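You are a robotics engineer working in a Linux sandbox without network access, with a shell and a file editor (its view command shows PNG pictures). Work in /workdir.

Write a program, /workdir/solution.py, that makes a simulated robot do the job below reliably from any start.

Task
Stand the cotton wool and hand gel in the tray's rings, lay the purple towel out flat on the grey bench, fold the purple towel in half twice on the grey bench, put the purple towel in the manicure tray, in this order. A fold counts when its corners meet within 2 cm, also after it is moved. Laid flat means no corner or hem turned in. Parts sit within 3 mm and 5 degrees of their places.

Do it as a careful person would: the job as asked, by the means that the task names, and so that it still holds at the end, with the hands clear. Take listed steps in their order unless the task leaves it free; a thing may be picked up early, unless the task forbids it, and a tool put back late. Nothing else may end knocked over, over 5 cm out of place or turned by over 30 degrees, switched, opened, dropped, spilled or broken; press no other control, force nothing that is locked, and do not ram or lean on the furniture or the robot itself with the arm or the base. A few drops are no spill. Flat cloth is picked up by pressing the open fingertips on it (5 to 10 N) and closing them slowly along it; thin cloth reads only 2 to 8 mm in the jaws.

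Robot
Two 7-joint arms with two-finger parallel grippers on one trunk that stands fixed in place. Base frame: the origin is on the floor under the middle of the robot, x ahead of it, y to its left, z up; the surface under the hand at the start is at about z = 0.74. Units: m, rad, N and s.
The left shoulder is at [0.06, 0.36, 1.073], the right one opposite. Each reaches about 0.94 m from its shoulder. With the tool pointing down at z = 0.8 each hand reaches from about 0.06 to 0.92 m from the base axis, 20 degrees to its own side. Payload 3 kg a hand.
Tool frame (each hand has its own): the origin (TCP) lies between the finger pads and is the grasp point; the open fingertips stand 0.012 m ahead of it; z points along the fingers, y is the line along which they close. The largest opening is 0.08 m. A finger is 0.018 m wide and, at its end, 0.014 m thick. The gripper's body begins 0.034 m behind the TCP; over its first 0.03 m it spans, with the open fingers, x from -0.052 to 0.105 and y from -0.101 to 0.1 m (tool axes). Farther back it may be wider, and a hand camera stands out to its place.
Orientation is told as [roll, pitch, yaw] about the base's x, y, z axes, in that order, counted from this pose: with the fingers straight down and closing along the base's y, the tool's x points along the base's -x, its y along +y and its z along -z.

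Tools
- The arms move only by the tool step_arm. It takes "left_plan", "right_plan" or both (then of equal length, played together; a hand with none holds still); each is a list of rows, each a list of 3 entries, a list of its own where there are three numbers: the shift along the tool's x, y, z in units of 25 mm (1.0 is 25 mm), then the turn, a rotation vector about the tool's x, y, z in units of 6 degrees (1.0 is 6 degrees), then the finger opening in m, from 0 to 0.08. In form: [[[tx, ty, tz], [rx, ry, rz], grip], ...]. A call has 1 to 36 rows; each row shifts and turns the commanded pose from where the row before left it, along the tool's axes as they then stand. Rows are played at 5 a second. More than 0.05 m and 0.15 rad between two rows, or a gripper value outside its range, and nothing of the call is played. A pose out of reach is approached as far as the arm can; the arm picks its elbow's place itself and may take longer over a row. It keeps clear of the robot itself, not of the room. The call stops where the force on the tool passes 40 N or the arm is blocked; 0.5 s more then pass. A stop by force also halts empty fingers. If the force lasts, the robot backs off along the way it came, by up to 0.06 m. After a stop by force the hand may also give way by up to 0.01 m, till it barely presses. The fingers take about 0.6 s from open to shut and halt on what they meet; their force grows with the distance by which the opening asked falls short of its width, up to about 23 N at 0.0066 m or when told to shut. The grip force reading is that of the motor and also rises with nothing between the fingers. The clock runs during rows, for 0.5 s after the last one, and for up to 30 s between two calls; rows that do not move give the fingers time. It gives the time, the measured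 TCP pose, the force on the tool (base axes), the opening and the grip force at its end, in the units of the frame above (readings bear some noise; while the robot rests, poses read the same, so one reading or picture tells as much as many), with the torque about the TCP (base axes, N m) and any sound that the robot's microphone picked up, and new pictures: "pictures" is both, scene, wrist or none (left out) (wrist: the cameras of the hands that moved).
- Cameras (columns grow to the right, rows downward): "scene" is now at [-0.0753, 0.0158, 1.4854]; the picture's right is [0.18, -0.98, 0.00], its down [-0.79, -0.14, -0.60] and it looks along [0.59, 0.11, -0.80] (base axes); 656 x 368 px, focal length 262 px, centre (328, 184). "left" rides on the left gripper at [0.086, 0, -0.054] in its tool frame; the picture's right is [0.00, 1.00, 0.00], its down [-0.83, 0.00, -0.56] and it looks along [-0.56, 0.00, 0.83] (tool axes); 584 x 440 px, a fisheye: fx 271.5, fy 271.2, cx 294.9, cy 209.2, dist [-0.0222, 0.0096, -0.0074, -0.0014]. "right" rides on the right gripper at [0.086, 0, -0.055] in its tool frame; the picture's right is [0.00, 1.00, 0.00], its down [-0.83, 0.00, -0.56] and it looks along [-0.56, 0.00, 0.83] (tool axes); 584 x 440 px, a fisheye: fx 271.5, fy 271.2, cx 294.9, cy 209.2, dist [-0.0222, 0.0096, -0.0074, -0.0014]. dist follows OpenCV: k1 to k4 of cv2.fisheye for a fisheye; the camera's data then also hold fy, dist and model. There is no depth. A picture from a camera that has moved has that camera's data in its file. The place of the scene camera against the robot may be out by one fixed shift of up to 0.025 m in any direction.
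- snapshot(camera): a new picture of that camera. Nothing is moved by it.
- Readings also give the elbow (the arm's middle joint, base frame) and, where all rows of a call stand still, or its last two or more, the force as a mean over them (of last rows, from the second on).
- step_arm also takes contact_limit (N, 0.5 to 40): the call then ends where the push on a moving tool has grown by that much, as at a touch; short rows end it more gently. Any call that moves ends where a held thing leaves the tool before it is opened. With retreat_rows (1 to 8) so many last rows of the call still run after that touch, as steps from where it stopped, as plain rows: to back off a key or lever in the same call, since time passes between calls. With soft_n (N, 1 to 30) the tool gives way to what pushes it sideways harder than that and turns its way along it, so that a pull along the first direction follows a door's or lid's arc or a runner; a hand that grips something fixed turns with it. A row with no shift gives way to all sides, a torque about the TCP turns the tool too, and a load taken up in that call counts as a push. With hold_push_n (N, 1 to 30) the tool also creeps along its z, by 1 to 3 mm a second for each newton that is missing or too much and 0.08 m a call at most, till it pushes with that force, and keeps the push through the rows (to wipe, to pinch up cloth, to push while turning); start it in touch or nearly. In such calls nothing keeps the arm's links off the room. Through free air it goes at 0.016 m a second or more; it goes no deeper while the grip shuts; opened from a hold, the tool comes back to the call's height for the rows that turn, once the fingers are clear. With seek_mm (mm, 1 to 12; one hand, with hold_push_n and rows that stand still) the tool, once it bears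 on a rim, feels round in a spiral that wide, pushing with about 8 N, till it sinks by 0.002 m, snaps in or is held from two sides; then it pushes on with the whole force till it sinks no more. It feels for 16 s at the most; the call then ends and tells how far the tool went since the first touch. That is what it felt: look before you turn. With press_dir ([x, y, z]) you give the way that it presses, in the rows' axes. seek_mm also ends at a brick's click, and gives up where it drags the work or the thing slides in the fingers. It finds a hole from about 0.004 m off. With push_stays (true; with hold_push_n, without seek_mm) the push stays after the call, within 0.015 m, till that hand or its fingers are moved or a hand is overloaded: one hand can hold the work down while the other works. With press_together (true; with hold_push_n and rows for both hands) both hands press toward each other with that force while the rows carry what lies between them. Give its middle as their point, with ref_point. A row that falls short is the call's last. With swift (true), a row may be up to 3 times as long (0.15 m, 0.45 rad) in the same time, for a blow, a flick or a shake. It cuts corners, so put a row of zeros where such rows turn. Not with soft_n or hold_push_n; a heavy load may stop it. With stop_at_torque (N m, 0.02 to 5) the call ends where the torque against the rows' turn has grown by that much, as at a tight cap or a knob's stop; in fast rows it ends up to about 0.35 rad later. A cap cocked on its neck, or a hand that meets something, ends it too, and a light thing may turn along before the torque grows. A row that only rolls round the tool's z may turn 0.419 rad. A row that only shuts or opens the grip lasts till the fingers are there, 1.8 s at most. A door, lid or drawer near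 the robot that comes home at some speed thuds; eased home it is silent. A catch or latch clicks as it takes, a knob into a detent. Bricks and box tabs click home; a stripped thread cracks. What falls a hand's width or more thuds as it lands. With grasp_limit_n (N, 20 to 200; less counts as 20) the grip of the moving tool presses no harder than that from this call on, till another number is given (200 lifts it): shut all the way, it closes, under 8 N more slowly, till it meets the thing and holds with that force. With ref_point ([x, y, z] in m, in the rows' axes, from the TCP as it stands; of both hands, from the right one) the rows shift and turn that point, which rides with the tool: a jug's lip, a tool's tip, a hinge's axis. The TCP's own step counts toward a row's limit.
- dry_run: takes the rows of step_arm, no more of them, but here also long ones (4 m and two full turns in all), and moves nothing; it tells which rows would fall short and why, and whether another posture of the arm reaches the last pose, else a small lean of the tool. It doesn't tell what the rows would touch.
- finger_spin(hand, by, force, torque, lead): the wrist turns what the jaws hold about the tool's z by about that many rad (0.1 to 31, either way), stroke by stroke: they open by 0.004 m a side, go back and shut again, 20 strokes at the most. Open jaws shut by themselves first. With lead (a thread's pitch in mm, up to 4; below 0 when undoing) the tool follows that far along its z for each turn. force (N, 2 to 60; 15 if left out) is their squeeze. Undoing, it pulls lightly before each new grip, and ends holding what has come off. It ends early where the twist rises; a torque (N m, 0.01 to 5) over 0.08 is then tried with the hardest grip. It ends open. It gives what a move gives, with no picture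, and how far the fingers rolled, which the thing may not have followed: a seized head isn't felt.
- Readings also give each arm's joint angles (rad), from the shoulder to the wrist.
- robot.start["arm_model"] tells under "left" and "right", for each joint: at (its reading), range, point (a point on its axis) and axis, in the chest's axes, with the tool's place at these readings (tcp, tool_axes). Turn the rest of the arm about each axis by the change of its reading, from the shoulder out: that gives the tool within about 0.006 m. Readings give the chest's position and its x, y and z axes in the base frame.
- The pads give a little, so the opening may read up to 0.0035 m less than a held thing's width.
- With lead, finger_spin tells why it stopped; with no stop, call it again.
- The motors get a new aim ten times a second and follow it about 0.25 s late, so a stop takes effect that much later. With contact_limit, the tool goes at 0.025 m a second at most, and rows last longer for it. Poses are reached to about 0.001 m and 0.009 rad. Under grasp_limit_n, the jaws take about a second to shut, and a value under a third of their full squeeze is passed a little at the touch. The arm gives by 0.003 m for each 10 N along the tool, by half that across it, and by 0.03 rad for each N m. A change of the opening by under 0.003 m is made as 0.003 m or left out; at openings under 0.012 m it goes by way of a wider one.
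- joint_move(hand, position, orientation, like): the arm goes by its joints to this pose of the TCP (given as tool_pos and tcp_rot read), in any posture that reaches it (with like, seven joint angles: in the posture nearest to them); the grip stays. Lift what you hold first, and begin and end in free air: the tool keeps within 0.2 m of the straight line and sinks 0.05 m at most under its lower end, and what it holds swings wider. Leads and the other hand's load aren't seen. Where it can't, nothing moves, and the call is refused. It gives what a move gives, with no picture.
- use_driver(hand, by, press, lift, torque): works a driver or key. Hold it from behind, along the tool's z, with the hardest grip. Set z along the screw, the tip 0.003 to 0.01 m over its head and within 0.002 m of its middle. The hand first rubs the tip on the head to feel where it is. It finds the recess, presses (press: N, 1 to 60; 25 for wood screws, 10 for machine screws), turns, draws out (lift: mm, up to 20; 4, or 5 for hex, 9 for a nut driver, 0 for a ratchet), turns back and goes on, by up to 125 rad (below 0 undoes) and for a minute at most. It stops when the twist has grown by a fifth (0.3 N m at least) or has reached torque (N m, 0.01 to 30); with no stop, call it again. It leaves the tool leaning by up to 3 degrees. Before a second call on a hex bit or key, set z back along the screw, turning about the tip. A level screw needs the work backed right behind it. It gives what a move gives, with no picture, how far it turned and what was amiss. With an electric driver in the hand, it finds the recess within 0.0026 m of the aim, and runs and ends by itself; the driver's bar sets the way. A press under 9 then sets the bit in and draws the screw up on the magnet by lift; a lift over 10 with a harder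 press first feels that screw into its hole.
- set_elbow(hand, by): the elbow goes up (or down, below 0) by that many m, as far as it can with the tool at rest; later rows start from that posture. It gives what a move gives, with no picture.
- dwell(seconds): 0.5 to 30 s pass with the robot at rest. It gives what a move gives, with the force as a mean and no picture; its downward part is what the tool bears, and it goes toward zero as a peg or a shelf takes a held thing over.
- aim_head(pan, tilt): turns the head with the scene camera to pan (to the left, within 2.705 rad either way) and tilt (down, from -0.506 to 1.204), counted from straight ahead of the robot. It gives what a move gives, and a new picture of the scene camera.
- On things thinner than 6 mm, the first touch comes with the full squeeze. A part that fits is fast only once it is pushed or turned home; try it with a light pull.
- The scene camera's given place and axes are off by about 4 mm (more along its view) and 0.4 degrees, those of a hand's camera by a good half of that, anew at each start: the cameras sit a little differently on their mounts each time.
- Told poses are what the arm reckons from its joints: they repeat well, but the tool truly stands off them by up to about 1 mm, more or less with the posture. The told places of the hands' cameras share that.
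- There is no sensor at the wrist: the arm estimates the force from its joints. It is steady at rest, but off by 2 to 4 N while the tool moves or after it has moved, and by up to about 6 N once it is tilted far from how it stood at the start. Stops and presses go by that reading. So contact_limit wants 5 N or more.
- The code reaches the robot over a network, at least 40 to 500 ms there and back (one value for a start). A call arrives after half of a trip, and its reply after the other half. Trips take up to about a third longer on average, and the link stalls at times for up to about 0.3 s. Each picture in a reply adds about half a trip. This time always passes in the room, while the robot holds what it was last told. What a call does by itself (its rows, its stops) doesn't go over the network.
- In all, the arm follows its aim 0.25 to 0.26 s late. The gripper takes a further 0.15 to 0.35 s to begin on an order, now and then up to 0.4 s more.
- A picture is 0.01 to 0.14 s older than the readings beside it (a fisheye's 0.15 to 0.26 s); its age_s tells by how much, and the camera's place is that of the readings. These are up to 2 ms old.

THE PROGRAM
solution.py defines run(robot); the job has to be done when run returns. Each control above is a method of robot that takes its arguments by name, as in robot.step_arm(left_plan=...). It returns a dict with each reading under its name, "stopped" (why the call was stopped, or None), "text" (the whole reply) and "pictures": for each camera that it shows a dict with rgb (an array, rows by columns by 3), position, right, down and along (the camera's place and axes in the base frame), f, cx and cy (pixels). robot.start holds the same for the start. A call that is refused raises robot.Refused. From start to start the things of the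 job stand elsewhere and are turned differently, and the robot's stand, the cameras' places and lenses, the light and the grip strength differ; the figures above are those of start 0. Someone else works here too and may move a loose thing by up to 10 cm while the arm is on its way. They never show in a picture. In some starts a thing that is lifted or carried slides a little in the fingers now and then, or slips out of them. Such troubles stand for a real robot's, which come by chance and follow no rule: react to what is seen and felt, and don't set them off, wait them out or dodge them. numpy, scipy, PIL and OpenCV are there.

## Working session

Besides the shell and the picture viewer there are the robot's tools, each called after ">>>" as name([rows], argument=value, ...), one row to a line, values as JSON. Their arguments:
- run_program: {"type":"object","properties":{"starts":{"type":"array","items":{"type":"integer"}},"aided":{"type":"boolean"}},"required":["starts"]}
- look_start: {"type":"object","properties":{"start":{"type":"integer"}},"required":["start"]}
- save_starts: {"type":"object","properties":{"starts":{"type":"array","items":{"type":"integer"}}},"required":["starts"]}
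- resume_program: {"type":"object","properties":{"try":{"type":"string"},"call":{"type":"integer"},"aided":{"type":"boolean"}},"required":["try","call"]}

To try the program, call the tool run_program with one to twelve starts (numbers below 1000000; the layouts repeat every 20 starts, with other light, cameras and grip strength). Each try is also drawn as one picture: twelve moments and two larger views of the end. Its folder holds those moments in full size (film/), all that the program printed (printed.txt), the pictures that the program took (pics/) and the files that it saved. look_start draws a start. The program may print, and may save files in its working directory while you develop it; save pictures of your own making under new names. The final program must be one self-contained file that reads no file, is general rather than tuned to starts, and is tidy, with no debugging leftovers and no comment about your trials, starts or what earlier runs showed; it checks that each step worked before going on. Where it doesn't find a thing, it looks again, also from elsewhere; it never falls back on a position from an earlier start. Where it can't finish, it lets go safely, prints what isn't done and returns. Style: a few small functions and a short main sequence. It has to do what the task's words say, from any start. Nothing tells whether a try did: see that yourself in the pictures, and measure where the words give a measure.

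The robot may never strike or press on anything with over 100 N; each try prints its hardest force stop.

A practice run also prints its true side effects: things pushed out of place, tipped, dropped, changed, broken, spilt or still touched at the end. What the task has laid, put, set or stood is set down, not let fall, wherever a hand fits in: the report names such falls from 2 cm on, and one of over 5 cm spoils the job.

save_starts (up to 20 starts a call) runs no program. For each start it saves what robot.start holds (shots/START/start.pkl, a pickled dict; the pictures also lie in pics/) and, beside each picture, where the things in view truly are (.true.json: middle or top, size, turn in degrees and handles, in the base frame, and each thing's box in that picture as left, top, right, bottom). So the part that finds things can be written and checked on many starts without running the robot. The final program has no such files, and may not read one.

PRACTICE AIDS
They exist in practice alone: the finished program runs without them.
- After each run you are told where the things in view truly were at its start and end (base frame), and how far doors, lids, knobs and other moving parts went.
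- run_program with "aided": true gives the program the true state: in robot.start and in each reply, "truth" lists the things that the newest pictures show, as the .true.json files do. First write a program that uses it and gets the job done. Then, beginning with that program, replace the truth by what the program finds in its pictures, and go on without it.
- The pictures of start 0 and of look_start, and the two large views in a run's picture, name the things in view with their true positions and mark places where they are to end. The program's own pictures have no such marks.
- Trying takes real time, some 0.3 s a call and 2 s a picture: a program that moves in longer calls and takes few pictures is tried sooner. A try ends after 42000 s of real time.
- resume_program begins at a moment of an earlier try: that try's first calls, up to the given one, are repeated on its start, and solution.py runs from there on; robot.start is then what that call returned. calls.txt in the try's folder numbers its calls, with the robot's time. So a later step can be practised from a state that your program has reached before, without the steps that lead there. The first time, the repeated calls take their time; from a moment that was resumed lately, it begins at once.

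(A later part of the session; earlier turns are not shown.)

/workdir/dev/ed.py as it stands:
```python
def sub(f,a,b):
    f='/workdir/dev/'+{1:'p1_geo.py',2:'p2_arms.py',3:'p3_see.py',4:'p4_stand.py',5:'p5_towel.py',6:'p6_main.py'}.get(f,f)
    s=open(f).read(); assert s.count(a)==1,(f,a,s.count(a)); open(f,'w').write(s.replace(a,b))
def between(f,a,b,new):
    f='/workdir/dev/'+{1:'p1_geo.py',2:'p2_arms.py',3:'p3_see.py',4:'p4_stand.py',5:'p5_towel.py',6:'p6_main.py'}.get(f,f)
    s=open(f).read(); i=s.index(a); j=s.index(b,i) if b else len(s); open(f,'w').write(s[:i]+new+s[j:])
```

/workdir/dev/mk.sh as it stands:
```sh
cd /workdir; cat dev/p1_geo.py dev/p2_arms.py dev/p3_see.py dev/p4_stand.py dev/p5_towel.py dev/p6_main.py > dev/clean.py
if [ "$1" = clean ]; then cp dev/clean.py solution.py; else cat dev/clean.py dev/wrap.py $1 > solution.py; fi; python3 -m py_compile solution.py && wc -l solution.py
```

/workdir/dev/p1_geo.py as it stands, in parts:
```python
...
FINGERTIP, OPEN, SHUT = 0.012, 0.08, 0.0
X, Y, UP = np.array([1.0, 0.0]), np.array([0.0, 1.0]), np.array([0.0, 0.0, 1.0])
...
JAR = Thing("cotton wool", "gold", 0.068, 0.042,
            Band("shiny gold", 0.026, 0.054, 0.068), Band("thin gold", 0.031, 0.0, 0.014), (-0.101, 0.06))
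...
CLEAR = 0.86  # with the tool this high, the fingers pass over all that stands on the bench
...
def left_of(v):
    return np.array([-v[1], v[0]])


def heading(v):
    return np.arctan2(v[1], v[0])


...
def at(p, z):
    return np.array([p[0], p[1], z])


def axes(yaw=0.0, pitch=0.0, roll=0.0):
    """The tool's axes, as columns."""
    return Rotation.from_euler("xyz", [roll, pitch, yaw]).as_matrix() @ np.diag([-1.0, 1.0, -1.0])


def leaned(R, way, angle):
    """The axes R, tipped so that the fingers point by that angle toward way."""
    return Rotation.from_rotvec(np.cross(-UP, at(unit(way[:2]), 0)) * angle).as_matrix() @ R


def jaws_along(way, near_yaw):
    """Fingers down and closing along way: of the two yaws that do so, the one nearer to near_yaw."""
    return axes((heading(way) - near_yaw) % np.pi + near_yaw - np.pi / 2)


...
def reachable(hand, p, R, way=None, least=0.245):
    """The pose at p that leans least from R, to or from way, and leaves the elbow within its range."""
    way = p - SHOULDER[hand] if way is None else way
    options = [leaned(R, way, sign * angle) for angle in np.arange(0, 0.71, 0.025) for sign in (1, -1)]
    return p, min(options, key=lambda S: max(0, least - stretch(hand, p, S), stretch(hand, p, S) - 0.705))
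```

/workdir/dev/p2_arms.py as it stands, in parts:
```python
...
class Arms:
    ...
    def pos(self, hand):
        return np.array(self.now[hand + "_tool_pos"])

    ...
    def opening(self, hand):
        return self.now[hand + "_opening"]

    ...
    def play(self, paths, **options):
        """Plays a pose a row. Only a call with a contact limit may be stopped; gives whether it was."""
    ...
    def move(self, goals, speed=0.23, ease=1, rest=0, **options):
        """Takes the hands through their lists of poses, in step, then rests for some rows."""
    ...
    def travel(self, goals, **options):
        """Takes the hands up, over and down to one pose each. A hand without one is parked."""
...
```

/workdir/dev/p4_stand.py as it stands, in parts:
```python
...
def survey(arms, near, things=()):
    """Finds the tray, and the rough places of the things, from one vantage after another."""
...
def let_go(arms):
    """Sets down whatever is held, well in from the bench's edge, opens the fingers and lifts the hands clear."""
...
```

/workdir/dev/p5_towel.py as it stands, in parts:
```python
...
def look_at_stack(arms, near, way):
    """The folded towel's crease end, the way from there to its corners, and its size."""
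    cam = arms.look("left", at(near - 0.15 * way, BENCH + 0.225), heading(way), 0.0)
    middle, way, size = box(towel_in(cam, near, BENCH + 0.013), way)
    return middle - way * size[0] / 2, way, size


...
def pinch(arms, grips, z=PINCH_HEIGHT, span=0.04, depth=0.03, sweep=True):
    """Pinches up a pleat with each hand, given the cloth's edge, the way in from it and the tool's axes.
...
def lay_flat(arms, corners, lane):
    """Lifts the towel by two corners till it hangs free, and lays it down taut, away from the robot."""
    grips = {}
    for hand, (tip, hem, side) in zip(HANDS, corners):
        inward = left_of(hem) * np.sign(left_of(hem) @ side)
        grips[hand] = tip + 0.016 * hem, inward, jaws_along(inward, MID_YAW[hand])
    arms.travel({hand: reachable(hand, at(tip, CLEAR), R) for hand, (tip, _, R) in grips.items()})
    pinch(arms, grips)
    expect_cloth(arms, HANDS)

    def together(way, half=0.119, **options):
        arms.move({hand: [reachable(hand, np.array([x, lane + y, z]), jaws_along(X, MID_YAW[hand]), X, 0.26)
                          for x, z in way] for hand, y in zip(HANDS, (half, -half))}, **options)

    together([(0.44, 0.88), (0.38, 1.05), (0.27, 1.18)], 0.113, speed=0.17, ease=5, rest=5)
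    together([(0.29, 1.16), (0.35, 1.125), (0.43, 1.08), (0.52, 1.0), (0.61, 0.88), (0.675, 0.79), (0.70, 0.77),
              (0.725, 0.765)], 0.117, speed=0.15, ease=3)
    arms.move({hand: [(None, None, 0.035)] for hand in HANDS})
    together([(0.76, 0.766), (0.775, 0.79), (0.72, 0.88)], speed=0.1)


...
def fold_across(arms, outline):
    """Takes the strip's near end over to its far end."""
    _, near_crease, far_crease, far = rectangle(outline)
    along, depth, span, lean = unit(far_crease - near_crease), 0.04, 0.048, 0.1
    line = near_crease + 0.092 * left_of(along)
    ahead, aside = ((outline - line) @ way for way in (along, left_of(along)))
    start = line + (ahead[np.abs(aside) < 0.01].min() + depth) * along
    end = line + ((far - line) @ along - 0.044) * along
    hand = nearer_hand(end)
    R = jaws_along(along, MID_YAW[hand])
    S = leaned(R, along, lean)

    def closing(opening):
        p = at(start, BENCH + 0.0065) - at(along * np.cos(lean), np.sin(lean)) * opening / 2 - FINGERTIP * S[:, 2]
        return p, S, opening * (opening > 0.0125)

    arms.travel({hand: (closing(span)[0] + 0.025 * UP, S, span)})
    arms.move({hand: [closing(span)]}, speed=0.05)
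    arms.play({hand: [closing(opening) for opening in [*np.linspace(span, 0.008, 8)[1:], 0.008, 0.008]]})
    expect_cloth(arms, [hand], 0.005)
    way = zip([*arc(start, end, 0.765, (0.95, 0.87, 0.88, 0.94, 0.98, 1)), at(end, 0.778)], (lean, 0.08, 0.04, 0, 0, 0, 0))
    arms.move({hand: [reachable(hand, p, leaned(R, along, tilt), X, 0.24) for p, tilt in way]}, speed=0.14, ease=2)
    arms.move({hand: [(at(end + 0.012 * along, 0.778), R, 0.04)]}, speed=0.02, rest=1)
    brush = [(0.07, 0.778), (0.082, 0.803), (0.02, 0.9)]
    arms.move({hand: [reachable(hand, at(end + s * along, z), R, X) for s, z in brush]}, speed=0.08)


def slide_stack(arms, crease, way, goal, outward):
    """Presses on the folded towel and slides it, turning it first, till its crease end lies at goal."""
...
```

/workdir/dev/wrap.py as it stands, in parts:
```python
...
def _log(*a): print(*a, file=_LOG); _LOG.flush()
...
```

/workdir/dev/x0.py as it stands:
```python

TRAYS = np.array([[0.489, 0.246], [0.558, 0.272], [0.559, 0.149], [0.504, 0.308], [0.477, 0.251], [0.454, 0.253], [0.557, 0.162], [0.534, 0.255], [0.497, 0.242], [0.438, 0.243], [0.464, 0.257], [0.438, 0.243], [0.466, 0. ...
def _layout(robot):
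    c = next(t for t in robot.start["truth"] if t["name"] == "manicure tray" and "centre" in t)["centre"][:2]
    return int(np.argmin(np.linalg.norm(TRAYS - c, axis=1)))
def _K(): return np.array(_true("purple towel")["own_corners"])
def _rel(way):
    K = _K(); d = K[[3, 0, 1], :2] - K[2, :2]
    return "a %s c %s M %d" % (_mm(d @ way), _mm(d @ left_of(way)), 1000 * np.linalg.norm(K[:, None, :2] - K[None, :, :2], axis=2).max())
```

```bash
cd /workdir
python3 - <<'E'
exec(open('/workdir/dev/ed.py').read())
sub(5,"(0.27, 1.18)], 0.113","(0.27, 1.2)], 0.113")
sub(5,"[(0.29, 1.16), (0.35, 1.125)","[(0.285, 1.175), (0.345, 1.13)")
sub(5,"@ along - 0.044)","@ along - 0.053)")
E
sed -i '/aim_head/d' dev/wrap.py
cat > dev/x2.py <<'E'
def stand(arms, thing, other, tray): return survey(arms, tray.middle)[0] if thing is JAR else tray
VARS = [(.06, .032, .761), (.07, .03, .761), (.06, .032, .758), (.07, .03, .758), (.08, .025, .760), (.08, -.016, .761)]
def _trial(arms, near, way, span, margin, z):
    crease, way, size = look_at_stack(arms, near, way)
    R, r0 = jaws_along(way, np.pi / 2), _rel(way)
    mid = crease + (margin + span / 2) * way
    eye = axes(heading(way) - np.pi / 2, -0.42)
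    arms.travel({"right": (*reachable("right", at(mid, CLEAR), R), span), "left": (at(mid + 0.17 * left_of(way), 0.778), eye)})
    if margin > 0: pinch(arms, {"right": (mid, way, R)}, z, span, span / 2, sweep=False)
    else:
        lean = 0.09; S = leaned(R, way, lean); start = crease + (margin + span) * way
        def closing(opening): return at(start, z - FINGERTIP) - at(way * np.cos(lean), np.sin(lean)) * opening / 2 - FINGERTIP * S[:, 2], S, opening * (opening > 0.0125)
        arms.move({"right": [(closing(span)[0] + 0.04 * UP, S, span)]}); arms.move({"right": [closing(span)]}, speed=0.05)
        arms.play({"right": [closing(opening) for opening in [*np.linspace(span, 0.012, 9)[1:], 0.012, 0.012]]})
        mid = arms.pos("right")[:2]
    o, f = arms.opening("right"), arms.now["right_wrist_force"][2]
    def pose(s, z, grip=None): return *reachable("right", at(mid + s * way, z), R, way), grip
    arms.move({"right": [pose(-0.01, 0.795)], "left": [(None,)]}, speed=0.07, rest=1, pictures="wrist")
    arms.move({"right": [pose(-0.035, 0.825), pose(-0.07, 0.81), pose(-0.085, 0.785), pose(-0.07, 0.772)]}, speed=0.07, ease=2)
    arms.play({"right": [pose(-0.062 - opening / 2, 0.772, opening) for opening in [*np.linspace(0.016, span, 7)[1:], span, span]]})
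    arms.move({"right": [pose(-0.062 - span / 2 - 0.003, 0.81), pose(-0.07, 0.88)], "left": [(None,), (None,)]}, speed=0.1, pictures="wrist")
    _log("TRIAL s%d m%d z%d o%.1f f%.0f" % (span * 1000, margin * 1000, z * 1000, o * 1000, f), r0, ">", _rel(way))
    return crease + 0.05 * way, way
def stow(arms, near, tray):
    k, way = _layout(arms.robot), X
    crease, way, size = look_at_stack(arms, near, way)
    slide_stack(arms, crease, way, np.array([0.62, min(crease[1], -0.08)]), X); near = np.array([0.73, min(crease[1], -0.08)])
    for j in range(4):
        try: near, way = _trial(arms, near, way, *VARS[(k + j * (1 if k % 12 < 6 else 5)) % 6])
        except Setback as e: _log("TRIAL failed", str(e)[:80]); let_go(arms)
E
cat dev/x0.py dev/x2.py > dev/xx.py; sh dev/mk.sh dev/xx.py; cat dev/fake2.py | head -70
```

```text
881 solution.py
# offline stand-in with faked perception: catches crashes, long rows and poses out of the reach band
import sys,pickle,json,glob,os,inspect
os.chdir('/tmp'); exec(open('/workdir/dev/clean.py').read())
G=globals(); real={k:G[k] for k in G if callable(G[k])}; W={}; seen={}
def who(): return [f.function for f in inspect.stack()[2:9] if f.function not in('play','move','travel','step_arm','look','together','<dictcomp>','g')][0]
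class Fake:
    class Refused(Exception): pass
    def __init__(s,n):
        s.start=pickle.load(open(f'/workdir/shots/{n}/start.pkl','rb')); s.now=dict(s.start); s.lay=n; s.rows=0
    def step_arm(s,left_plan=None,right_plan=None,**kw):
        s.now=dict(s.now)
        if left_plan and right_plan: assert len(left_plan)==len(right_plan)
        s.rows+=len(left_plan or right_plan)+3
        for h,plan in (('left',left_plan),('right',right_plan)):
            if plan is None: continue
            assert 1<=len(plan)<=36
            p=np.array(s.now[h+'_tool_pos']); R=axes(*s.now[h+'_tcp_rot'][::-1]); lo,hi,ylo,yhi=9,0,999,-999
            for t,r,g in plan:
                assert np.linalg.norm(t)*0.025<=0.05 and np.linalg.norm(r)*np.radians(6)<=0.15 and 0<=g<=0.08,(who(),t,r,g)
                p=p+R@np.array(t)*0.025; R=R@Rotation.from_rotvec(np.array(r)*np.radians(6)).as_matrix()
                d=stretch(h,p,R); lo,hi=min(lo,d),max(hi,d); y=np.degrees(split_yaw(h,R)[0]-heading(p-SHOULDER[h])); ylo,yhi=min(y,ylo),max(y,yhi)
            mid=np.degrees(MID_YAW[h])
            if lo<0.235 or hi>0.71 or ylo<mid-162 or yhi>mid+162: seen.setdefault((who(),h),[]).append('%d:d%.3f-%.3f y%.0f..%.0f'%(s.lay,lo,hi,ylo,yhi))
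            s.now[h+'_tool_pos']=p.tolist(); s.now[h+'_tcp_rot']=Rotation.from_matrix(R@np.diag([-1.,1,-1])).as_euler('xyz').tolist(); s.now[h+'_opening']=max(g,W['held'])
        s.now['stopped']=None; s.now['text']=''
        return s.now
Arms.picture=lambda s,h:dict(position=s.pos(h)+s.rot(h)@CAMERA)
def poly(c,u,l,w):
    k=[c+u*a*l/2+left_of(u)*b*w/2 for a,b in((-1,1),(-1,-1),(1,-1),(1,1))]
    return evenly(np.vstack([np.linspace(k[i],k[(i+1)%4],300) for i in range(4)]))
def after(name,fn,before=None):
    def g(*a,**k):
        if before: before(*a)
        o=real[name](*a,**k); fn(*a); return o
    G[name]=g
tray_in=lambda cam:W['tray']; thing_in=lambda cam,th,near:W[th]; fit_band=lambda cam,b,f:f; colour_edge=lambda a,t:0.01
towel_in=lambda cam,near,z:poly(*W['towel']); patches=lambda *a:[]
rough_place=lambda a,h,c:W['tray'].middle if h=='left' else W['towel'][0]
after('take',lambda *a:0,lambda A,th,*a:W.update(held=2*th.band.radius,th=th))
after('seat',lambda A,r,h:W.update({W['th']:r[:2],'held':0.016}))
after('lay_flat',lambda A,o,l:W.update(towel=(np.array([.54,l]),X,.435,.275)))
after('fold_lengthwise',lambda A,o:W.update(towel=(W['towel'][0]+.069*Y,X,.435,.137)))
after('fold_across',lambda A,o:W.update(towel=(W['towel'][0]+.109*X,X,.217,.137)))
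after('slide_stack',lambda A,c,w,g,o:W.update(towel=(g+.108*o,o,.217,.137)))
after('draw_in',lambda A,c,w,t,o:W.update(towel=(t.place(WELL_PLACE),o,.217,.137)))
if os.path.exists('/workdir/dev/fake_extra.py'): exec(open('/workdir/dev/fake_extra.py').read())
T_=[]
for n in range(20):
    T={t['name']:t for t in json.load(open(glob.glob(f'/workdir/shots/{n}/pics/*scene.true.json')[0]))['things'] if 'centre' in t}
    tr=T['manicure tray']; K=np.array(T['purple towel']['own_corners'])[:,:2]; u=left_of(unit(K[3]-K[2]))
    W.update({'tray':Tray(np.array(tr['centre'][:2]),toward(np.radians(tr['yaw']))),JAR:np.array(T['cotton wool jar']['centre'][:2]),GEL:np.array(T['hand gel bottle']['centre'][:2]),'held':0,'towel':((K[2]+K[3])/2+.1*u,u,.2,.27)})
    r=Fake(n); run(r); T_.append(r.rows//5)
print('seconds',T_)
for k,v in seen.items(): print(k,len(v),v[:5])
```

>>> run_program(starts=[180,181,182,183,184,185,186,187,188,189,190,191], aided=true)

```text
start 180: the program ran to its end; ended at 206 s after 74 calls; force stops 0; side effects: none; picture: runs/026_start180/film.png
truly, at the start (base frame, m): manicure tray middle [0.489, 0.246, 0.75], turned -5.0 degrees; cotton wool jar middle [0.528, 0.495, 0.774], turned -118.0 degrees; hand gel bottle middle [0.429, 0.487, 0.784], turned -101.0 degrees; purple towel middle [0.497, -0.038, 0.761], its own corners [[0.565, -0.018, 0.743], [0.523, 0.059, 0.743], [0.428, 0.069, 0.744], [0.375, -0.159, 0.754]], 31% lying open; grey bench top [0.647, -0.31, 0.74], turned 90.0 degrees; manicure tray top [0.532, 0.242, 0.744], turned 175.0 degrees; yellow powder jar middle [0.611, -0.39, 0.761], turned -90.0 degrees; black powder jar middle [0.546, -0.39, 0.761], turned -90.0 degrees; green lacquer bottle middle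 [0.676, -0.39, 0.774], turned -90.0 degrees; red lacquer bottle middle [0.741, -0.39, 0.774], turned -90.0 degrees; beige powder jar middle [0.611, -0.455, 0.761], turned -90.0 degrees; purple powder jar middle [0.546, -0.455, 0.761], turned -90.0 degrees; orange lacquer bottle middle [0.676, -0.455, 0.774], turned -90.0 degrees
truly, at the end (base frame, m): manicure tray middle [0.489, 0.246, 0.75], turned -5.0 degrees; cotton wool jar middle [0.528, 0.495, 0.774], turned -118.0 degrees; hand gel bottle middle [0.429, 0.487, 0.784], turned -101.0 degrees; purple towel middle [0.362, -0.093, 0.753], its own corners [[0.463, -0.024, 0.756], [0.451, -0.019, 0.761], [0.46, -0.016, 0.743], [0.462, -0.026, 0.75]], 26% lying open; black powder jar middle [0.546, -0.39, 0.761], turned -90.0 degrees; yellow powder jar middle [0.611, -0.39, 0.761], turned -90.0 degrees; purple powder jar middle [0.546, -0.455, 0.761], turned -90.0 degrees

start 181: the program ran to its end; ended at 223 s after 82 calls; force stops 0; side effects: none; picture: runs/026_start181/film.png
truly, at the start (base frame, m): manicure tray middle [0.558, 0.271, 0.75], turned -90.0 degrees; cotton wool jar middle [0.533, 0.51, 0.774], turned -100.0 degrees; hand gel bottle middle [0.43, 0.478, 0.784], turned -106.0 degrees; purple towel middle [0.51, -0.134, 0.76], its own corners [[0.564, -0.098, 0.743], [0.498, -0.03, 0.743], [0.402, -0.053, 0.745], [0.455, -0.313, 0.753]], 35% lying open; grey bench top [0.647, -0.31, 0.74], turned 90.0 degrees; manicure tray top [0.559, 0.228, 0.744], turned 90.0 degrees; black powder jar middle [0.546, -0.39, 0.761], turned -90.0 degrees; yellow powder jar middle [0.611, -0.39, 0.761], turned -90.0 degrees; green lacquer bottle middle [0.676, -0.39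, 0.774], turned -90.0 degrees; purple powder jar middle [0.546, -0.455, 0.761], turned -90.0 degrees; beige powder jar middle [0.611, -0.455, 0.761], turned -90.0 degrees; red lacquer bottle middle [0.741, -0.39, 0.774], turned -90.0 degrees; orange lacquer bottle middle [0.676, -0.455, 0.774], turned -90.0 degrees; stepped side middle [0.639, -0.519, 0.801], turned -90.0 degrees; blue lacquer bottle middle [0.741, -0.455, 0.774], turned -90.0 degrees; slotted block middle [0.639, -0.545, 0.748], turned -90.0 degrees
truly, at the end (base frame, m): manicure tray middle [0.558, 0.271, 0.75], turned -90.0 degrees; cotton wool jar middle [0.533, 0.51, 0.774], turned -100.0 degrees; hand gel bottle middle [0.43, 0.478, 0.784], turned -106.0 degrees; purple towel middle [0.478, -0.075, 0.758], its own corners [[0.586, -0.027, 0.758], [0.57, -0.028, 0.763], [0.578, -0.024, 0.743], [0.582, -0.023, 0.752]], 22% lying open; grey bench top [0.647, -0.31, 0.74], turned 90.0 degrees; manicure tray top [0.559, 0.228, 0.744], turned 90.0 degrees; black powder jar middle [0.546, -0.39, 0.761], turned -90.0 degrees; yellow powder jar middle [0.611, -0.39, 0.761], turned -90.0 degrees; green lacquer bottle middle [0.676, -0.39, 0.774], turned -90.0 degrees; purple powder jar middle [0.546, -0.455, 0.761], turned -90.0 degrees; beige powder jar middle [0.611, -0.455, 0.761], turned -90.0 degrees; red lacquer bottle middle [0.741, -0.39, 0.774], turned -90.0 degrees

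start 182: the program ran to its end; ended at 169 s after 71 calls; force stops 0; side effects: none; picture: runs/026_start182/film.png
truly, at the start (base frame, m): manicure tray middle [0.559, 0.149, 0.75], turned -6.0 degrees; cotton wool jar middle [0.524, 0.377, 0.774], turned -89.0 degrees; hand gel bottle middle [0.403, 0.398, 0.784], turned -96.0 degrees; purple towel middle [0.475, -0.217, 0.762], its own corners [[0.537, -0.193, 0.743], [0.488, -0.112, 0.743], [0.378, -0.127, 0.752], [0.401, -0.388, 0.753]], 33% lying open; grey bench top [0.647, -0.41, 0.74], turned 90.0 degrees; manicure tray top [0.602, 0.144, 0.744], turned 174.0 degrees; yellow powder jar middle [0.611, -0.49, 0.761], turned -90.0 degrees; black powder jar middle [0.546, -0.49, 0.761], turned -90.0 degrees; green lacquer bottle middle [0.676, -0.49, 0.774], turned -90.0 degrees; red lacquer bottle middle [0.741, -0.49, 0.774], turned -90.0 degrees; beige powder jar middle [0.611, -0.555, 0.761], turned -90.0 degrees; purple powder jar middle [0.546, -0.555, 0.761], turned -90.0 degrees; orange lacquer bottle middle [0.676, -0.555, 0.774], turned -90.0 degrees; blue lacquer bottle middle [0.741, -0.555, 0.774], turned -90.0 degrees
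truly, at the end (base frame, m): manicure tray middle [0.559, 0.149, 0.75], turned -6.0 degrees; cotton wool jar middle [0.524, 0.377, 0.774], turned -89.0 degrees; hand gel bottle middle [0.403, 0.398, 0.784], turned -96.0 degrees; purple towel middle [0.48, -0.131, 0.753], its own corners [[0.589, -0.068, 0.756], [0.575, -0.06, 0.762], [0.584, -0.065, 0.743], [0.587, -0.068, 0.75]], 26% lying open; grey bench top [0.647, -0.41, 0.74], turned 90.0 degrees; black powder jar middle [0.546, -0.49, 0.761], turned -90.0 degrees; yellow powder jar middle [0.611, -0.49, 0.761], turned -90.0 degrees; green lacquer bottle middle [0.676, -0.49, 0.774], turned -90.0 degrees

start 183: the program ran to its end; ended at 182 s after 73 calls; force stops 0; side effects: none; picture: runs/026_start183/film.png
truly, at the start (base frame, m): manicure tray middle [0.504, 0.308, 0.75], turned -96.0 degrees; cotton wool jar middle [0.5, 0.557, 0.774], turned -74.0 degrees; hand gel bottle middle [0.411, 0.505, 0.784], turned -104.0 degrees; purple towel middle [0.499, -0.025, 0.761], its own corners [[0.56, 0.004, 0.743], [0.517, 0.081, 0.743], [0.413, 0.075, 0.745], [0.415, -0.188, 0.753]], 33% lying open; grey bench top [0.647, -0.26, 0.74], turned 90.0 degrees; manicure tray top [0.5, 0.265, 0.744], turned 84.0 degrees; black powder jar middle [0.546, -0.34, 0.761], turned -90.0 degrees; yellow powder jar middle [0.611, -0.34, 0.761], turned -90.0 degrees; green lacquer bottle middle [0.676, -0.34, 0.774], turned -90.0 degrees; purple powder jar middle [0.546, -0.405, 0.761], turned -90.0 degrees; red lacquer bottle middle [0.741, -0.34, 0.774], turned -90.0 degrees; beige powder jar middle [0.611, -0.405, 0.761], turned -90.0 degrees; orange lacquer bottle middle [0.676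, -0.405, 0.774], turned -90.0 degrees; blue lacquer bottle middle [0.741, -0.405, 0.774], turned -90.0 degrees; stepped side middle [0.639, -0.469, 0.801], turned -90.0 degrees
truly, at the end (base frame, m): manicure tray middle [0.504, 0.308, 0.75], turned -96.0 degrees; cotton wool jar middle [0.5, 0.557, 0.774], turned -74.0 degrees; hand gel bottle middle [0.411, 0.505, 0.784], turned -104.0 degrees; purple towel middle [0.395, -0.079, 0.755], its own corners [[0.486, -0.001, 0.757], [0.476, -0.001, 0.763], [0.482, -0.001, 0.743], [0.486, -0.007, 0.75]], 23% lying open; black powder jar middle [0.546, -0.34, 0.761], turned -90.0 degrees; yellow powder jar middle [0.611, -0.34, 0.761], turned -90.0 degrees; purple powder jar middle [0.546, -0.405, 0.761], turned -90.0 degrees; green lacquer bottle middle [0.676, -0.34, 0.774], turned -90.0 degrees; beige powder jar middle [0.611, -0.405, 0.761], turned -90.0 degrees

start 184: the program ran to its end; ended at 182 s after 73 calls; force stops 0; side effects: none; picture: runs/026_start184/film.png
truly, at the start (base frame, m): manicure tray middle [0.477, 0.251, 0.75], turned -93.0 degrees; cotton wool jar middle [0.539, 0.506, 0.774], turned -76.0 degrees; hand gel bottle middle [0.425, 0.469, 0.784], turned -102.0 degrees; purple towel middle [0.506, -0.052, 0.761], its own corners [[0.56, -0.017, 0.743], [0.492, 0.046, 0.743], [0.395, 0.027, 0.748], [0.457, -0.232, 0.75]], 33% lying open; grey bench top [0.647, -0.31, 0.74], turned 90.0 degrees; manicure tray top [0.475, 0.208, 0.744], turned 87.0 degrees; black powder jar middle [0.546, -0.39, 0.761], turned -90.0 degrees; yellow powder jar middle [0.611, -0.39, 0.761], turned -90.0 degrees; green lacquer bottle middle [0.676, -0.39, 0.774], turned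 -90.0 degrees; purple powder jar middle [0.546, -0.455, 0.761], turned -90.0 degrees; red lacquer bottle middle [0.741, -0.39, 0.774], turned -90.0 degrees; beige powder jar middle [0.611, -0.455, 0.761], turned -90.0 degrees; orange lacquer bottle middle [0.676, -0.455, 0.774], turned -90.0 degrees
truly, at the end (base frame, m): manicure tray middle [0.477, 0.251, 0.75], turned -93.0 degrees; cotton wool jar middle [0.539, 0.506, 0.774], turned -76.0 degrees; hand gel bottle middle [0.425, 0.469, 0.784], turned -102.0 degrees; purple towel middle [0.391, -0.112, 0.757], its own corners [[0.474, -0.034, 0.762], [0.457, -0.028, 0.765], [0.469, -0.03, 0.743], [0.466, -0.029, 0.757]], 22% lying open; grey bench top [0.647, -0.31, 0.74], turned 90.0 degrees; manicure tray top [0.475, 0.208, 0.744], turned 87.0 degrees; black powder jar middle [0.546, -0.39, 0.761], turned -90.0 degrees; yellow powder jar middle [0.611, -0.39, 0.761], turned -90.0 degrees; purple powder jar middle [0.546, -0.455, 0.761], turned -90.0 degrees; green lacquer bottle middle [0.676, -0.39, 0.774], turned -90.0 degrees; beige powder jar middle [0.611, -0.455, 0.761], turned -90.0 degrees

start 185: the program ran to its end; ended at 189 s after 73 calls; force stops 0; side effects: none; picture: runs/026_start185/film.png
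truly, at the start (base frame, m): manicure tray middle [0.454, 0.253, 0.75], turned -174.0 degrees; cotton wool jar middle [0.509, 0.51, 0.774], turned -90.0 degrees; hand gel bottle middle [0.419, 0.483, 0.784], turned -100.0 degrees; purple towel middle [0.456, -0.129, 0.76], its own corners [[0.514, -0.091, 0.743], [0.459, -0.02, 0.743], [0.356, -0.043, 0.744], [0.395, -0.303, 0.752]], 34% lying open; grey bench top [0.647, -0.31, 0.74], turned 90.0 degrees; manicure tray top [0.411, 0.248, 0.744], turned 6.0 degrees; black powder jar middle [0.546, -0.39, 0.761], turned -90.0 degrees; yellow powder jar middle [0.611, -0.39, 0.761], turned -90.0 degrees; green lacquer bottle middle [0.676, -0.39, 0.774], turned -90.0 degrees; purple powder jar middle [0.546, -0.455, 0.761], turned -90.0 degrees; beige powder jar middle [0.611, -0.455, 0.761], turned -90.0 degrees; red lacquer bottle middle [0.741, -0.39, 0.774], turned -90.0 degrees; orange lacquer bottle middle [0.676, -0.455, 0.774], turned -90.0 degrees
truly, at the end (base frame, m): manicure tray middle [0.454, 0.253, 0.75], turned -174.0 degrees; cotton wool jar middle [0.509, 0.51, 0.774], turned -90.0 degrees; hand gel bottle middle [0.419, 0.483, 0.784], turned -100.0 degrees; purple towel middle [0.386, -0.071, 0.753], its own corners [[0.502, -0.016, 0.751], [0.494, -0.016, 0.76], [0.482, -0.006, 0.743], [0.493, -0.019, 0.748]], 26% lying open; manicure tray top [0.411, 0.248, 0.744], turned 6.0 degrees; black powder jar middle [0.546, -0.39, 0.761], turned -90.0 degrees; yellow powder jar middle [0.611, -0.39, 0.761], turned -90.0 degrees; purple powder jar middle [0.546, -0.455, 0.761], turned -90.0 degrees

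start 186: the program ran to its end; ended at 185 s after 73 calls; force stops 0; side effects: none; picture: runs/026_start186/film.png
truly, at the start (base frame, m): manicure tray middle [0.557, 0.162, 0.75], turned -89.0 degrees; cotton wool jar middle [0.534, 0.402, 0.774], turned -88.0 degrees; hand gel bottle middle [0.409, 0.374, 0.784], turned -86.0 degrees; purple towel middle [0.527, -0.268, 0.761], its own corners [[0.584, -0.23, 0.743], [0.516, -0.168, 0.743], [0.412, -0.191, 0.761], [0.474, -0.444, 0.753]], 33% lying open; grey bench top [0.647, -0.41, 0.74], turned 90.0 degrees; manicure tray top [0.557, 0.119, 0.744], turned 91.0 degrees; black powder jar middle [0.546, -0.49, 0.761], turned -90.0 degrees; yellow powder jar middle [0.611, -0.49, 0.761], turned -90.0 degrees; green lacquer bottle middle [0.676, -0.49, 0.774], turned -90.0 degrees; purple powder jar middle [0.546, -0.555, 0.761], turned -90.0 degrees; beige powder jar middle [0.611, -0.555, 0.761], turned -90.0 degrees; orange lacquer bottle middle [0.676, -0.555, 0.774], turned -90.0 degrees; red lacquer bottle middle [0.741, -0.49, 0.774], turned -90.0 degrees; stepped side middle [0.639, -0.619, 0.801], turned -90.0 degrees; blue lacquer bottle middle [0.741, -0.555, 0.774], turned -90.0 degrees; slotted block middle [0.639, -0.645, 0.748], turned -90.0 degrees
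truly, at the end (base frame, m): manicure tray middle [0.557, 0.162, 0.75], turned -89.0 degrees; cotton wool jar middle [0.534, 0.402, 0.774], turned -88.0 degrees; hand gel bottle middle [0.409, 0.374, 0.784], turned -86.0 degrees; purple towel middle [0.379, -0.136, 0.759], its own corners [[0.478, -0.074, 0.748], [0.465, -0.072, 0.76], [0.458, -0.07, 0.743], [0.461, -0.07, 0.75]], 20% lying open; black powder jar middle [0.546, -0.49, 0.761], turned -90.0 degrees; yellow powder jar middle [0.611, -0.49, 0.761], turned -90.0 degrees

start 187: the program ran to its end; ended at 176 s after 73 calls; force stops 0; side effects: none; picture: runs/026_start187/film.png
truly, at the start (base frame, m): manicure tray middle [0.534, 0.255, 0.75], turned -101.0 degrees; cotton wool jar middle [0.536, 0.497, 0.774], turned -87.0 degrees; hand gel bottle middle [0.429, 0.493, 0.784], turned -103.0 degrees; purple towel middle [0.536, -0.093, 0.761], its own corners [[0.589, -0.059, 0.743], [0.521, 0.012, 0.743], [0.431, -0.01, 0.744], [0.477, -0.269, 0.753]], 36% lying open; grey bench top [0.647, -0.31, 0.74], turned 90.0 degrees; manicure tray top [0.526, 0.212, 0.744], turned 79.0 degrees; yellow powder jar middle [0.611, -0.39, 0.761], turned -90.0 degrees; black powder jar middle [0.546, -0.39, 0.761], turned -90.0 degrees; green lacquer bottle middle [0.676, -0.39, 0.774], turned -90.0 degrees; red lacquer bottle middle [0.741, -0.39, 0.774], turned -90.0 degrees; beige powder jar middle [0.611, -0.455, 0.761], turned -90.0 degrees; purple powder jar middle [0.546, -0.455, 0.761], turned -90.0 degrees; orange lacquer bottle middle [0.676, -0.455, 0.774], turned -90.0 degrees; blue lacquer bottle middle [0.741, -0.455, 0.774], turned -90.0 degrees; stepped side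 middle [0.639, -0.519, 0.801], turned -90.0 degrees
truly, at the end (base frame, m): manicure tray middle [0.534, 0.255, 0.75], turned -101.0 degrees; cotton wool jar middle [0.536, 0.497, 0.774], turned -87.0 degrees; hand gel bottle middle [0.429, 0.493, 0.784], turned -103.0 degrees; purple towel middle [0.394, -0.082, 0.757], its own corners [[0.499, -0.023, 0.756], [0.487, -0.019, 0.762], [0.493, -0.02, 0.743], [0.495, -0.024, 0.75]], 22% lying open; manicure tray top [0.526, 0.212, 0.744], turned 79.0 degrees; black powder jar middle [0.546, -0.39, 0.761], turned -90.0 degrees; yellow powder jar middle [0.611, -0.39, 0.761], turned -90.0 degrees; purple powder jar middle [0.546, -0.455, 0.761], turned -90.0 degrees

start 188: the program ran to its end; ended at 186 s after 73 calls; force stops 0; side effects: none; picture: runs/026_start188/film.png
truly, at the start (base frame, m): manicure tray middle [0.497, 0.242, 0.75], turned -81.0 degrees; cotton wool jar middle [0.497, 0.507, 0.774], turned -90.0 degrees; hand gel bottle middle [0.431, 0.455, 0.784], turned -81.0 degrees; purple towel middle [0.455, -0.073, 0.763], its own corners [[0.521, -0.054, 0.743], [0.478, 0.028, 0.743], [0.355, 0.023, 0.745], [0.354, -0.227, 0.753]], 34% lying open; grey bench top [0.647, -0.31, 0.74], turned 90.0 degrees; manicure tray top [0.504, 0.199, 0.744], turned 99.0 degrees; yellow powder jar middle [0.611, -0.39, 0.761], turned -90.0 degrees; green lacquer bottle middle [0.676, -0.39, 0.774], turned -90.0 degrees; black powder jar middle [0.546, -0.39, 0.761], turned -90.0 degrees; red lacquer bottle middle [0.741, -0.39, 0.774], turned -90.0 degrees
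truly, at the end (base frame, m): manicure tray middle [0.497, 0.242, 0.75], turned -81.0 degrees; cotton wool jar middle [0.497, 0.507, 0.774], turned -90.0 degrees; hand gel bottle middle [0.431, 0.455, 0.784], turned -81.0 degrees; purple towel middle [0.389, -0.089, 0.752], its own corners [[0.507, -0.042, 0.758], [0.494, -0.039, 0.762], [0.501, -0.04, 0.743], [0.505, -0.043, 0.752]], 26% lying open; manicure tray top [0.504, 0.199, 0.744], turned 99.0 degrees; black powder jar middle [0.546, -0.39, 0.761], turned -90.0 degrees

start 189: the program ran to its end; ended at 194 s after 74 calls; force stops 0; side effects: none; picture: runs/026_start189/film.png
truly, at the start (base frame, m): manicure tray middle [0.438, 0.243, 0.75], turned -93.0 degrees; cotton wool jar middle [0.508, 0.446, 0.774], turned -94.0 degrees; hand gel bottle middle [0.418, 0.471, 0.784], turned -61.0 degrees; purple towel middle [0.476, -0.068, 0.761], its own corners [[0.529, -0.029, 0.743], [0.46, 0.031, 0.743], [0.362, 0.008, 0.746], [0.431, -0.247, 0.751]], 33% lying open; grey bench top [0.647, -0.31, 0.74], turned 90.0 degrees; manicure tray top [0.436, 0.199, 0.744], turned 87.0 degrees; black powder jar middle [0.546, -0.39, 0.761], turned -90.0 degrees; yellow powder jar middle [0.611, -0.39, 0.761], turned -90.0 degrees; green lacquer bottle middle [0.676, -0.39, 0.774], turned -90.0 degrees; purple powder jar middle [0.546, -0.455, 0.761], turned -90.0 degrees; red lacquer bottle middle [0.741, -0.39, 0.774], turned -90.0 degrees; beige powder jar middle [0.611, -0.455, 0.761], turned -90.0 degrees
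truly, at the end (base frame, m): manicure tray middle [0.438, 0.243, 0.75], turned -93.0 degrees; cotton wool jar middle [0.508, 0.446, 0.774], turned -94.0 degrees; hand gel bottle middle [0.418, 0.471, 0.784], turned -61.0 degrees; purple towel middle [0.375, -0.089, 0.752], its own corners [[0.487, -0.033, 0.756], [0.472, -0.028, 0.763], [0.479, -0.026, 0.743], [0.482, -0.026, 0.757]], 26% lying open; manicure tray top [0.436, 0.199, 0.744], turned 87.0 degrees; black powder jar middle [0.546, -0.39, 0.761], turned -90.0 degrees; yellow powder jar middle [0.611, -0.39, 0.761], turned -90.0 degrees; purple powder jar middle [0.546, -0.455, 0.761], turned -90.0 degrees

start 190: the program ran to its end; ended at 173 s after 71 calls; force stops 1, the hardest at 42 N; side effects: none; picture: runs/026_start190/film.png
truly, at the start (base frame, m): manicure tray middle [0.464, 0.257, 0.75], turned -99.0 degrees; cotton wool jar middle [0.504, 0.5, 0.774], turned -93.0 degrees; hand gel bottle middle [0.411, 0.483, 0.784], turned -97.0 degrees; purple towel middle [0.486, -0.085, 0.761], its own corners [[0.553, -0.063, 0.743], [0.502, 0.017, 0.743], [0.419, 0.034, 0.758], [0.378, -0.227, 0.752]], 33% lying open; grey bench top [0.647, -0.31, 0.74], turned 90.0 degrees; manicure tray top [0.457, 0.214, 0.744], turned 81.0 degrees; black powder jar middle [0.546, -0.39, 0.761], turned -90.0 degrees; yellow powder jar middle [0.611, -0.39, 0.761], turned -90.0 degrees; green lacquer bottle middle [0.676, -0.39, 0.774], turned -90.0 degrees; purple powder jar middle [0.546, -0.455, 0.761], turned -90.0 degrees; beige powder jar middle [0.611, -0.455, 0.761], turned -90.0 degrees; red lacquer bottle middle [0.741, -0.39, 0.774], turned -90.0 degrees; orange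 lacquer bottle middle [0.676, -0.455, 0.774], turned -90.0 degrees; blue lacquer bottle middle [0.741, -0.455, 0.774], turned -90.0 degrees; stepped side middle [0.639, -0.519, 0.801], turned -90.0 degrees
truly, at the end (base frame, m): manicure tray middle [0.464, 0.257, 0.75], turned -99.0 degrees; cotton wool jar middle [0.504, 0.5, 0.774], turned -93.0 degrees; hand gel bottle middle [0.411, 0.483, 0.784], turned -97.0 degrees; purple towel middle [0.565, -0.078, 0.755], its own corners [[0.662, -0.008, 0.755], [0.649, -0.011, 0.763], [0.658, -0.002, 0.743], [0.665, -0.015, 0.75]], 24% lying open; grey bench top [0.647, -0.31, 0.74], turned 90.0 degrees; manicure tray top [0.457, 0.214, 0.744], turned 81.0 degrees; black powder jar middle [0.546, -0.39, 0.761], turned -90.0 degrees; yellow powder jar middle [0.611, -0.39, 0.761], turned -90.0 degrees; green lacquer bottle middle [0.676, -0.39, 0.774], turned -90.0 degrees; red lacquer bottle middle [0.741, -0.39, 0.774], turned -90.0 degrees; purple powder jar middle [0.546, -0.455, 0.761], turned -90.0 degrees; beige powder jar middle [0.611, -0.455, 0.761], turned -90.0 degrees; orange lacquer bottle middle [0.676, -0.455, 0.774], turned -90.0 degrees; blue lacquer bottle middle [0.741, -0.455, 0.774], turned -90.0 degrees

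start 191: the program ran to its end; ended at 181 s after 74 calls; force stops 0; side effects: none; picture: runs/026_start191/film.png
truly, at the start (base frame, m): manicure tray middle [0.438, 0.243, 0.75], turned -88.0 degrees; cotton wool jar middle [0.527, 0.471, 0.774], turned -106.0 degrees; hand gel bottle middle [0.409, 0.493, 0.784], turned -85.0 degrees; purple towel middle [0.459, -0.07, 0.764], its own corners [[0.51, -0.03, 0.743], [0.436, 0.026, 0.743], [0.338, -0.01, 0.744], [0.409, -0.241, 0.754]], 32% lying open; grey bench top [0.647, -0.31, 0.74], turned 90.0 degrees; manicure tray top [0.439, 0.2, 0.744], turned 92.0 degrees; green lacquer bottle middle [0.676, -0.39, 0.774], turned -90.0 degrees; yellow powder jar middle [0.611, -0.39, 0.761], turned -90.0 degrees; black powder jar middle [0.546, -0.39, 0.761], turned -90.0 degrees; red lacquer bottle middle [0.741, -0.39, 0.774], turned -90.0 degrees; orange lacquer bottle middle [0.676, -0.455, 0.774], turned -90.0 degrees; beige powder jar middle [0.611, -0.455, 0.761], turned -90.0 degrees; purple powder jar middle [0.546, -0.455, 0.761], turned -90.0 degrees; blue lacquer bottle middle [0.741, -0.455, 0.774], turned -90.0 degrees; stepped side middle [0.639, -0.519, 0.801], turned -90.0 degrees; slotted block middle [0.639, -0.545, 0.748], turned -90.0 degrees
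truly, at the end (base frame, m): manicure tray middle [0.438, 0.243, 0.75], turned -88.0 degrees; cotton wool jar middle [0.527, 0.471, 0.774], turned -106.0 degrees; hand gel bottle middle [0.409, 0.493, 0.784], turned -85.0 degrees; purple towel middle [0.393, -0.099, 0.758], its own corners [[0.484, -0.051, 0.756], [0.468, -0.047, 0.762], [0.516, -0.056, 0.743], [0.482, -0.049, 0.751]], 24% lying open; grey bench top [0.647, -0.31, 0.74], turned 90.0 degrees; manicure tray top [0.439, 0.2, 0.744], turned 92.0 degrees; black powder jar middle [0.546, -0.39, 0.761], turned -90.0 degrees; yellow powder jar middle [0.611, -0.39, 0.761], turned -90.0 degrees; purple powder jar middle [0.546, -0.455, 0.761], turned -90.0 degrees; green lacquer bottle middle [0.676, -0.39, 0.774], turned -90.0 degrees; beige powder jar middle [0.611, -0.455, 0.761], turned -90.0 degrees
```

```bash
cd /workdir; for d in runs/026_*; do echo -n "${d: -3} "; grep "lay_flat open" $d/log.txt | cut -d' ' -f5 | tr '\n' ' '; grep -h "fold_lengthwise" $d/log.txt | sed 's/.*rel /F1 /' | cut -d, -f1 | tr '\n' ' '; grep -h "fold_across open" $d/log.txt | sed 's/.* z /F2 z /; s/ d01.*rel//'; grep "TRIAL\|STOP" $d/log.txt | cut -c1-130 | sed 's/TRIAL/  /; s/ c [-0-9 ]* M/ M/g'; done
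```

```text
180 0.99 F1 -10 -1 F2 z 15 21 3 9 -14 3, -6 8, -2 -2
   s60 m32 z761 o15.7 f14 a 3 5 -8 M 13 > a 3 4 -9 M 13
   s70 m30 z761 o16.8 f14 a 2 4 -9 M 13 > a 2 4 -9 M 13
   s60 m32 z758 o17.8 f28 a 2 4 -9 M 13 > a 0 2 -11 M 14
   s70 m30 z758 o17.5 f30 a 1 2 -11 M 14 > a 2 3 -9 M 13
181 0.89 1.00 F1 -9 -4 F2 z 17 23 3 11 -16 0, -12 -1, -8 0
   s70 m30 z761 o15.0 f16 a 4 11 -5 M 16 > a 4 10 -7 M 17
  STOP 59 pinch the held thing left the tool
   failed stopped in row 3 (right hand): the held thing left the tool; the commanded pose 
   s70 m30 z758 o15.3 f23 a 4 9 -8 M 17 > a 4 9 -8 M 17
   s80 m25 z760 o17.3 f15 a 4 9 -8 M 17 > a 4 8 -8 M 16
182 1.00 F1 -8 4 F2 z 16 22 3 11 -15 9, -6 3, -3 -1
   s60 m32 z758 o19.7 f23 a 4 6 -9 M 17 > a 3 5 -9 M 16
  STOP 49 pinch the held thing left the tool
   failed stopped in row 2 (right hand): the held thing left the tool; the commanded pose 
   s80 m25 z760 o18.7 f17 a 4 6 -9 M 17 > a 4 6 -9 M 16
   s80 m-16 z761 o14.6 f12 a 4 6 -9 M 16 > a 3 5 -9 M 16
183 1.00 F1 -10 -5 F2 z 16 23 3 10 -7 1, -11 2, -5 -5
   s70 m30 z758 o20.8 f25 a 6 11 4 M 11 > a 5 11 5 M 11
   s80 m25 z760 o21.1 f18 a 5 11 5 M 11 > a 5 11 3 M 11
   s80 m-16 z761 o13.3 f10 a 5 11 3 M 11 > a 5 10 1 M 10
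   s60 m32 z761 o16.4 f17 a 4 10 1 M 10 > a 3 4 -6 M 11
184 1.00 F1 -5 7 F2 z 22 25 3 17 -19 8, -3 3, -7 5
   s80 m25 z760 o20.7 f17 a -3 3 -16 M 21 > a -2 6 -9 M 17
   s80 m-16 z761 o17.4 f11 a -2 6 -8 M 17 > a -3 5 -8 M 16
   s60 m32 z761 o21.3 f17 a -3 5 -8 M 16 > a -3 5 -11 M 18
   s70 m30 z761 o23.8 f18 a -3 4 -11 M 18 > a -3 4 -11 M 18
185 0.99 F1 -14 -6 F2 z 12 20 3 8 -8 -3, -21 9, -8 -3
   s80 m-16 z761 o12.7 f12 a 13 21 13 M 22 > a 13 21 13 M 22
   s60 m32 z761 o15.6 f14 a 13 21 13 M 22 > a 12 21 13 M 23
   s70 m30 z761 o16.1 f16 a 12 21 13 M 23 > a 11 20 13 M 21
   s60 m32 z758 o19.4 f30 a 12 21 14 M 21 > a 12 21 13 M 22
186 1.00 F1 -7 -4 F2 z 11 22 3 11 -15 -1, -20 3, -14 3
   s60 m32 z761 o19.8 f20 a 5 20 4 M 20 > a 5 20 4 M 20
   s80 m-16 z761 o16.6 f13 a 5 20 4 M 20 > a 4 19 3 M 19
   s80 m25 z760 o20.0 f24 a 4 19 3 M 19 > a 4 19 8 M 19
   s70 m30 z758 o20.0 f33 a 4 19 8 M 19 > a 3 20 7 M 20
187 0.99 F1 -5 -3 F2 z 15 22 3 9 -14 1, -10 2, -7 -2
   s70 m30 z761 o17.5 f17 a 3 10 -5 M 15 > a 2 8 -5 M 13
   s60 m32 z761 o15.3 f13 a 2 8 -5 M 13 > a 3 7 -6 M 13
   s80 m-16 z761 o15.1 f12 a 3 7 -6 M 13 > a 2 6 -7 M 13
   s80 m25 z760 o18.1 f20 a 2 6 -7 M 13 > a 2 6 -6 M 12
188 1.00 F1 -8 -2 F2 z 17 22 3 11 -13 0, -9 0, -3 -3
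   s60 m32 z758 o17.3 f24 a 5 9 -5 M 14 > a 5 8 -6 M 14
   s70 m30 z761 o16.6 f15 a 5 8 -6 M 14 > a 5 7 -5 M 12
   s60 m32 z761 o15.3 f13 a 5 7 -5 M 12 > a 4 6 -8 M 14
   s80 m-16 z761 o14.8 f14 a 4 6 -8 M 14 > a 4 6 -7 M 13
189 1.00 F1 -10 -2 F2 z 13 24 3 14 -14 1, -12 6, -6 7
   s70 m30 z758 o16.7 f24 a 6 13 -2 M 15 > a 6 13 -2 M 15
   s60 m32 z758 o16.7 f24 a 6 13 -2 M 15 > a 5 11 -4 M 15
   s70 m30 z761 o18.3 f17 a 5 11 -4 M 15 > a 4 9 -5 M 14
   s60 m32 z761 o17.4 f17 a 4 9 -5 M 14 > a 3 8 -7 M 15
190 0.99 F1 -14 -6 F2 z 15 23 3 9 -14 -3, -11 6, 0 -7
   s80 m25 z760 o18.4 f16 a 11 10 -3 M 17 > a 10 9 -3 M 15
  STOP 50 pinch the force on the tool passed its limit at 42 N (the readings
   failed stopped in row 2 (right hand): the force on the tool passed its limit at 42 N (t
   s60 m32 z758 o20.8 f34 a 9 8 -4 M 15 > a 8 5 -7 M 15
  STOP 68 pinch the held thing left the tool
   failed stopped in row 2 (right hand): the held thing left the tool; the commanded pose 
191 1.00 F1 -5 -5 F2 z 16 23 3 11 -14 2, -10 1, -5 -1
   s70 m30 z758 o12.6 f21 a 5 11 -4 M 15 > a -19 -16 -28 M 28
   s60 m32 z758 o16.0 f22 a -19 -16 -28 M 28 > a -28 -23 -36 M 36
   s70 m30 z761 o18.4 f13 a -28 -23 -36 M 36 > a -32 -27 -41 M 41
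   s60 m32 z761 o23.1 f24 a -32 -27 -41 M 41 > a -34 -32 -47 M 48
```

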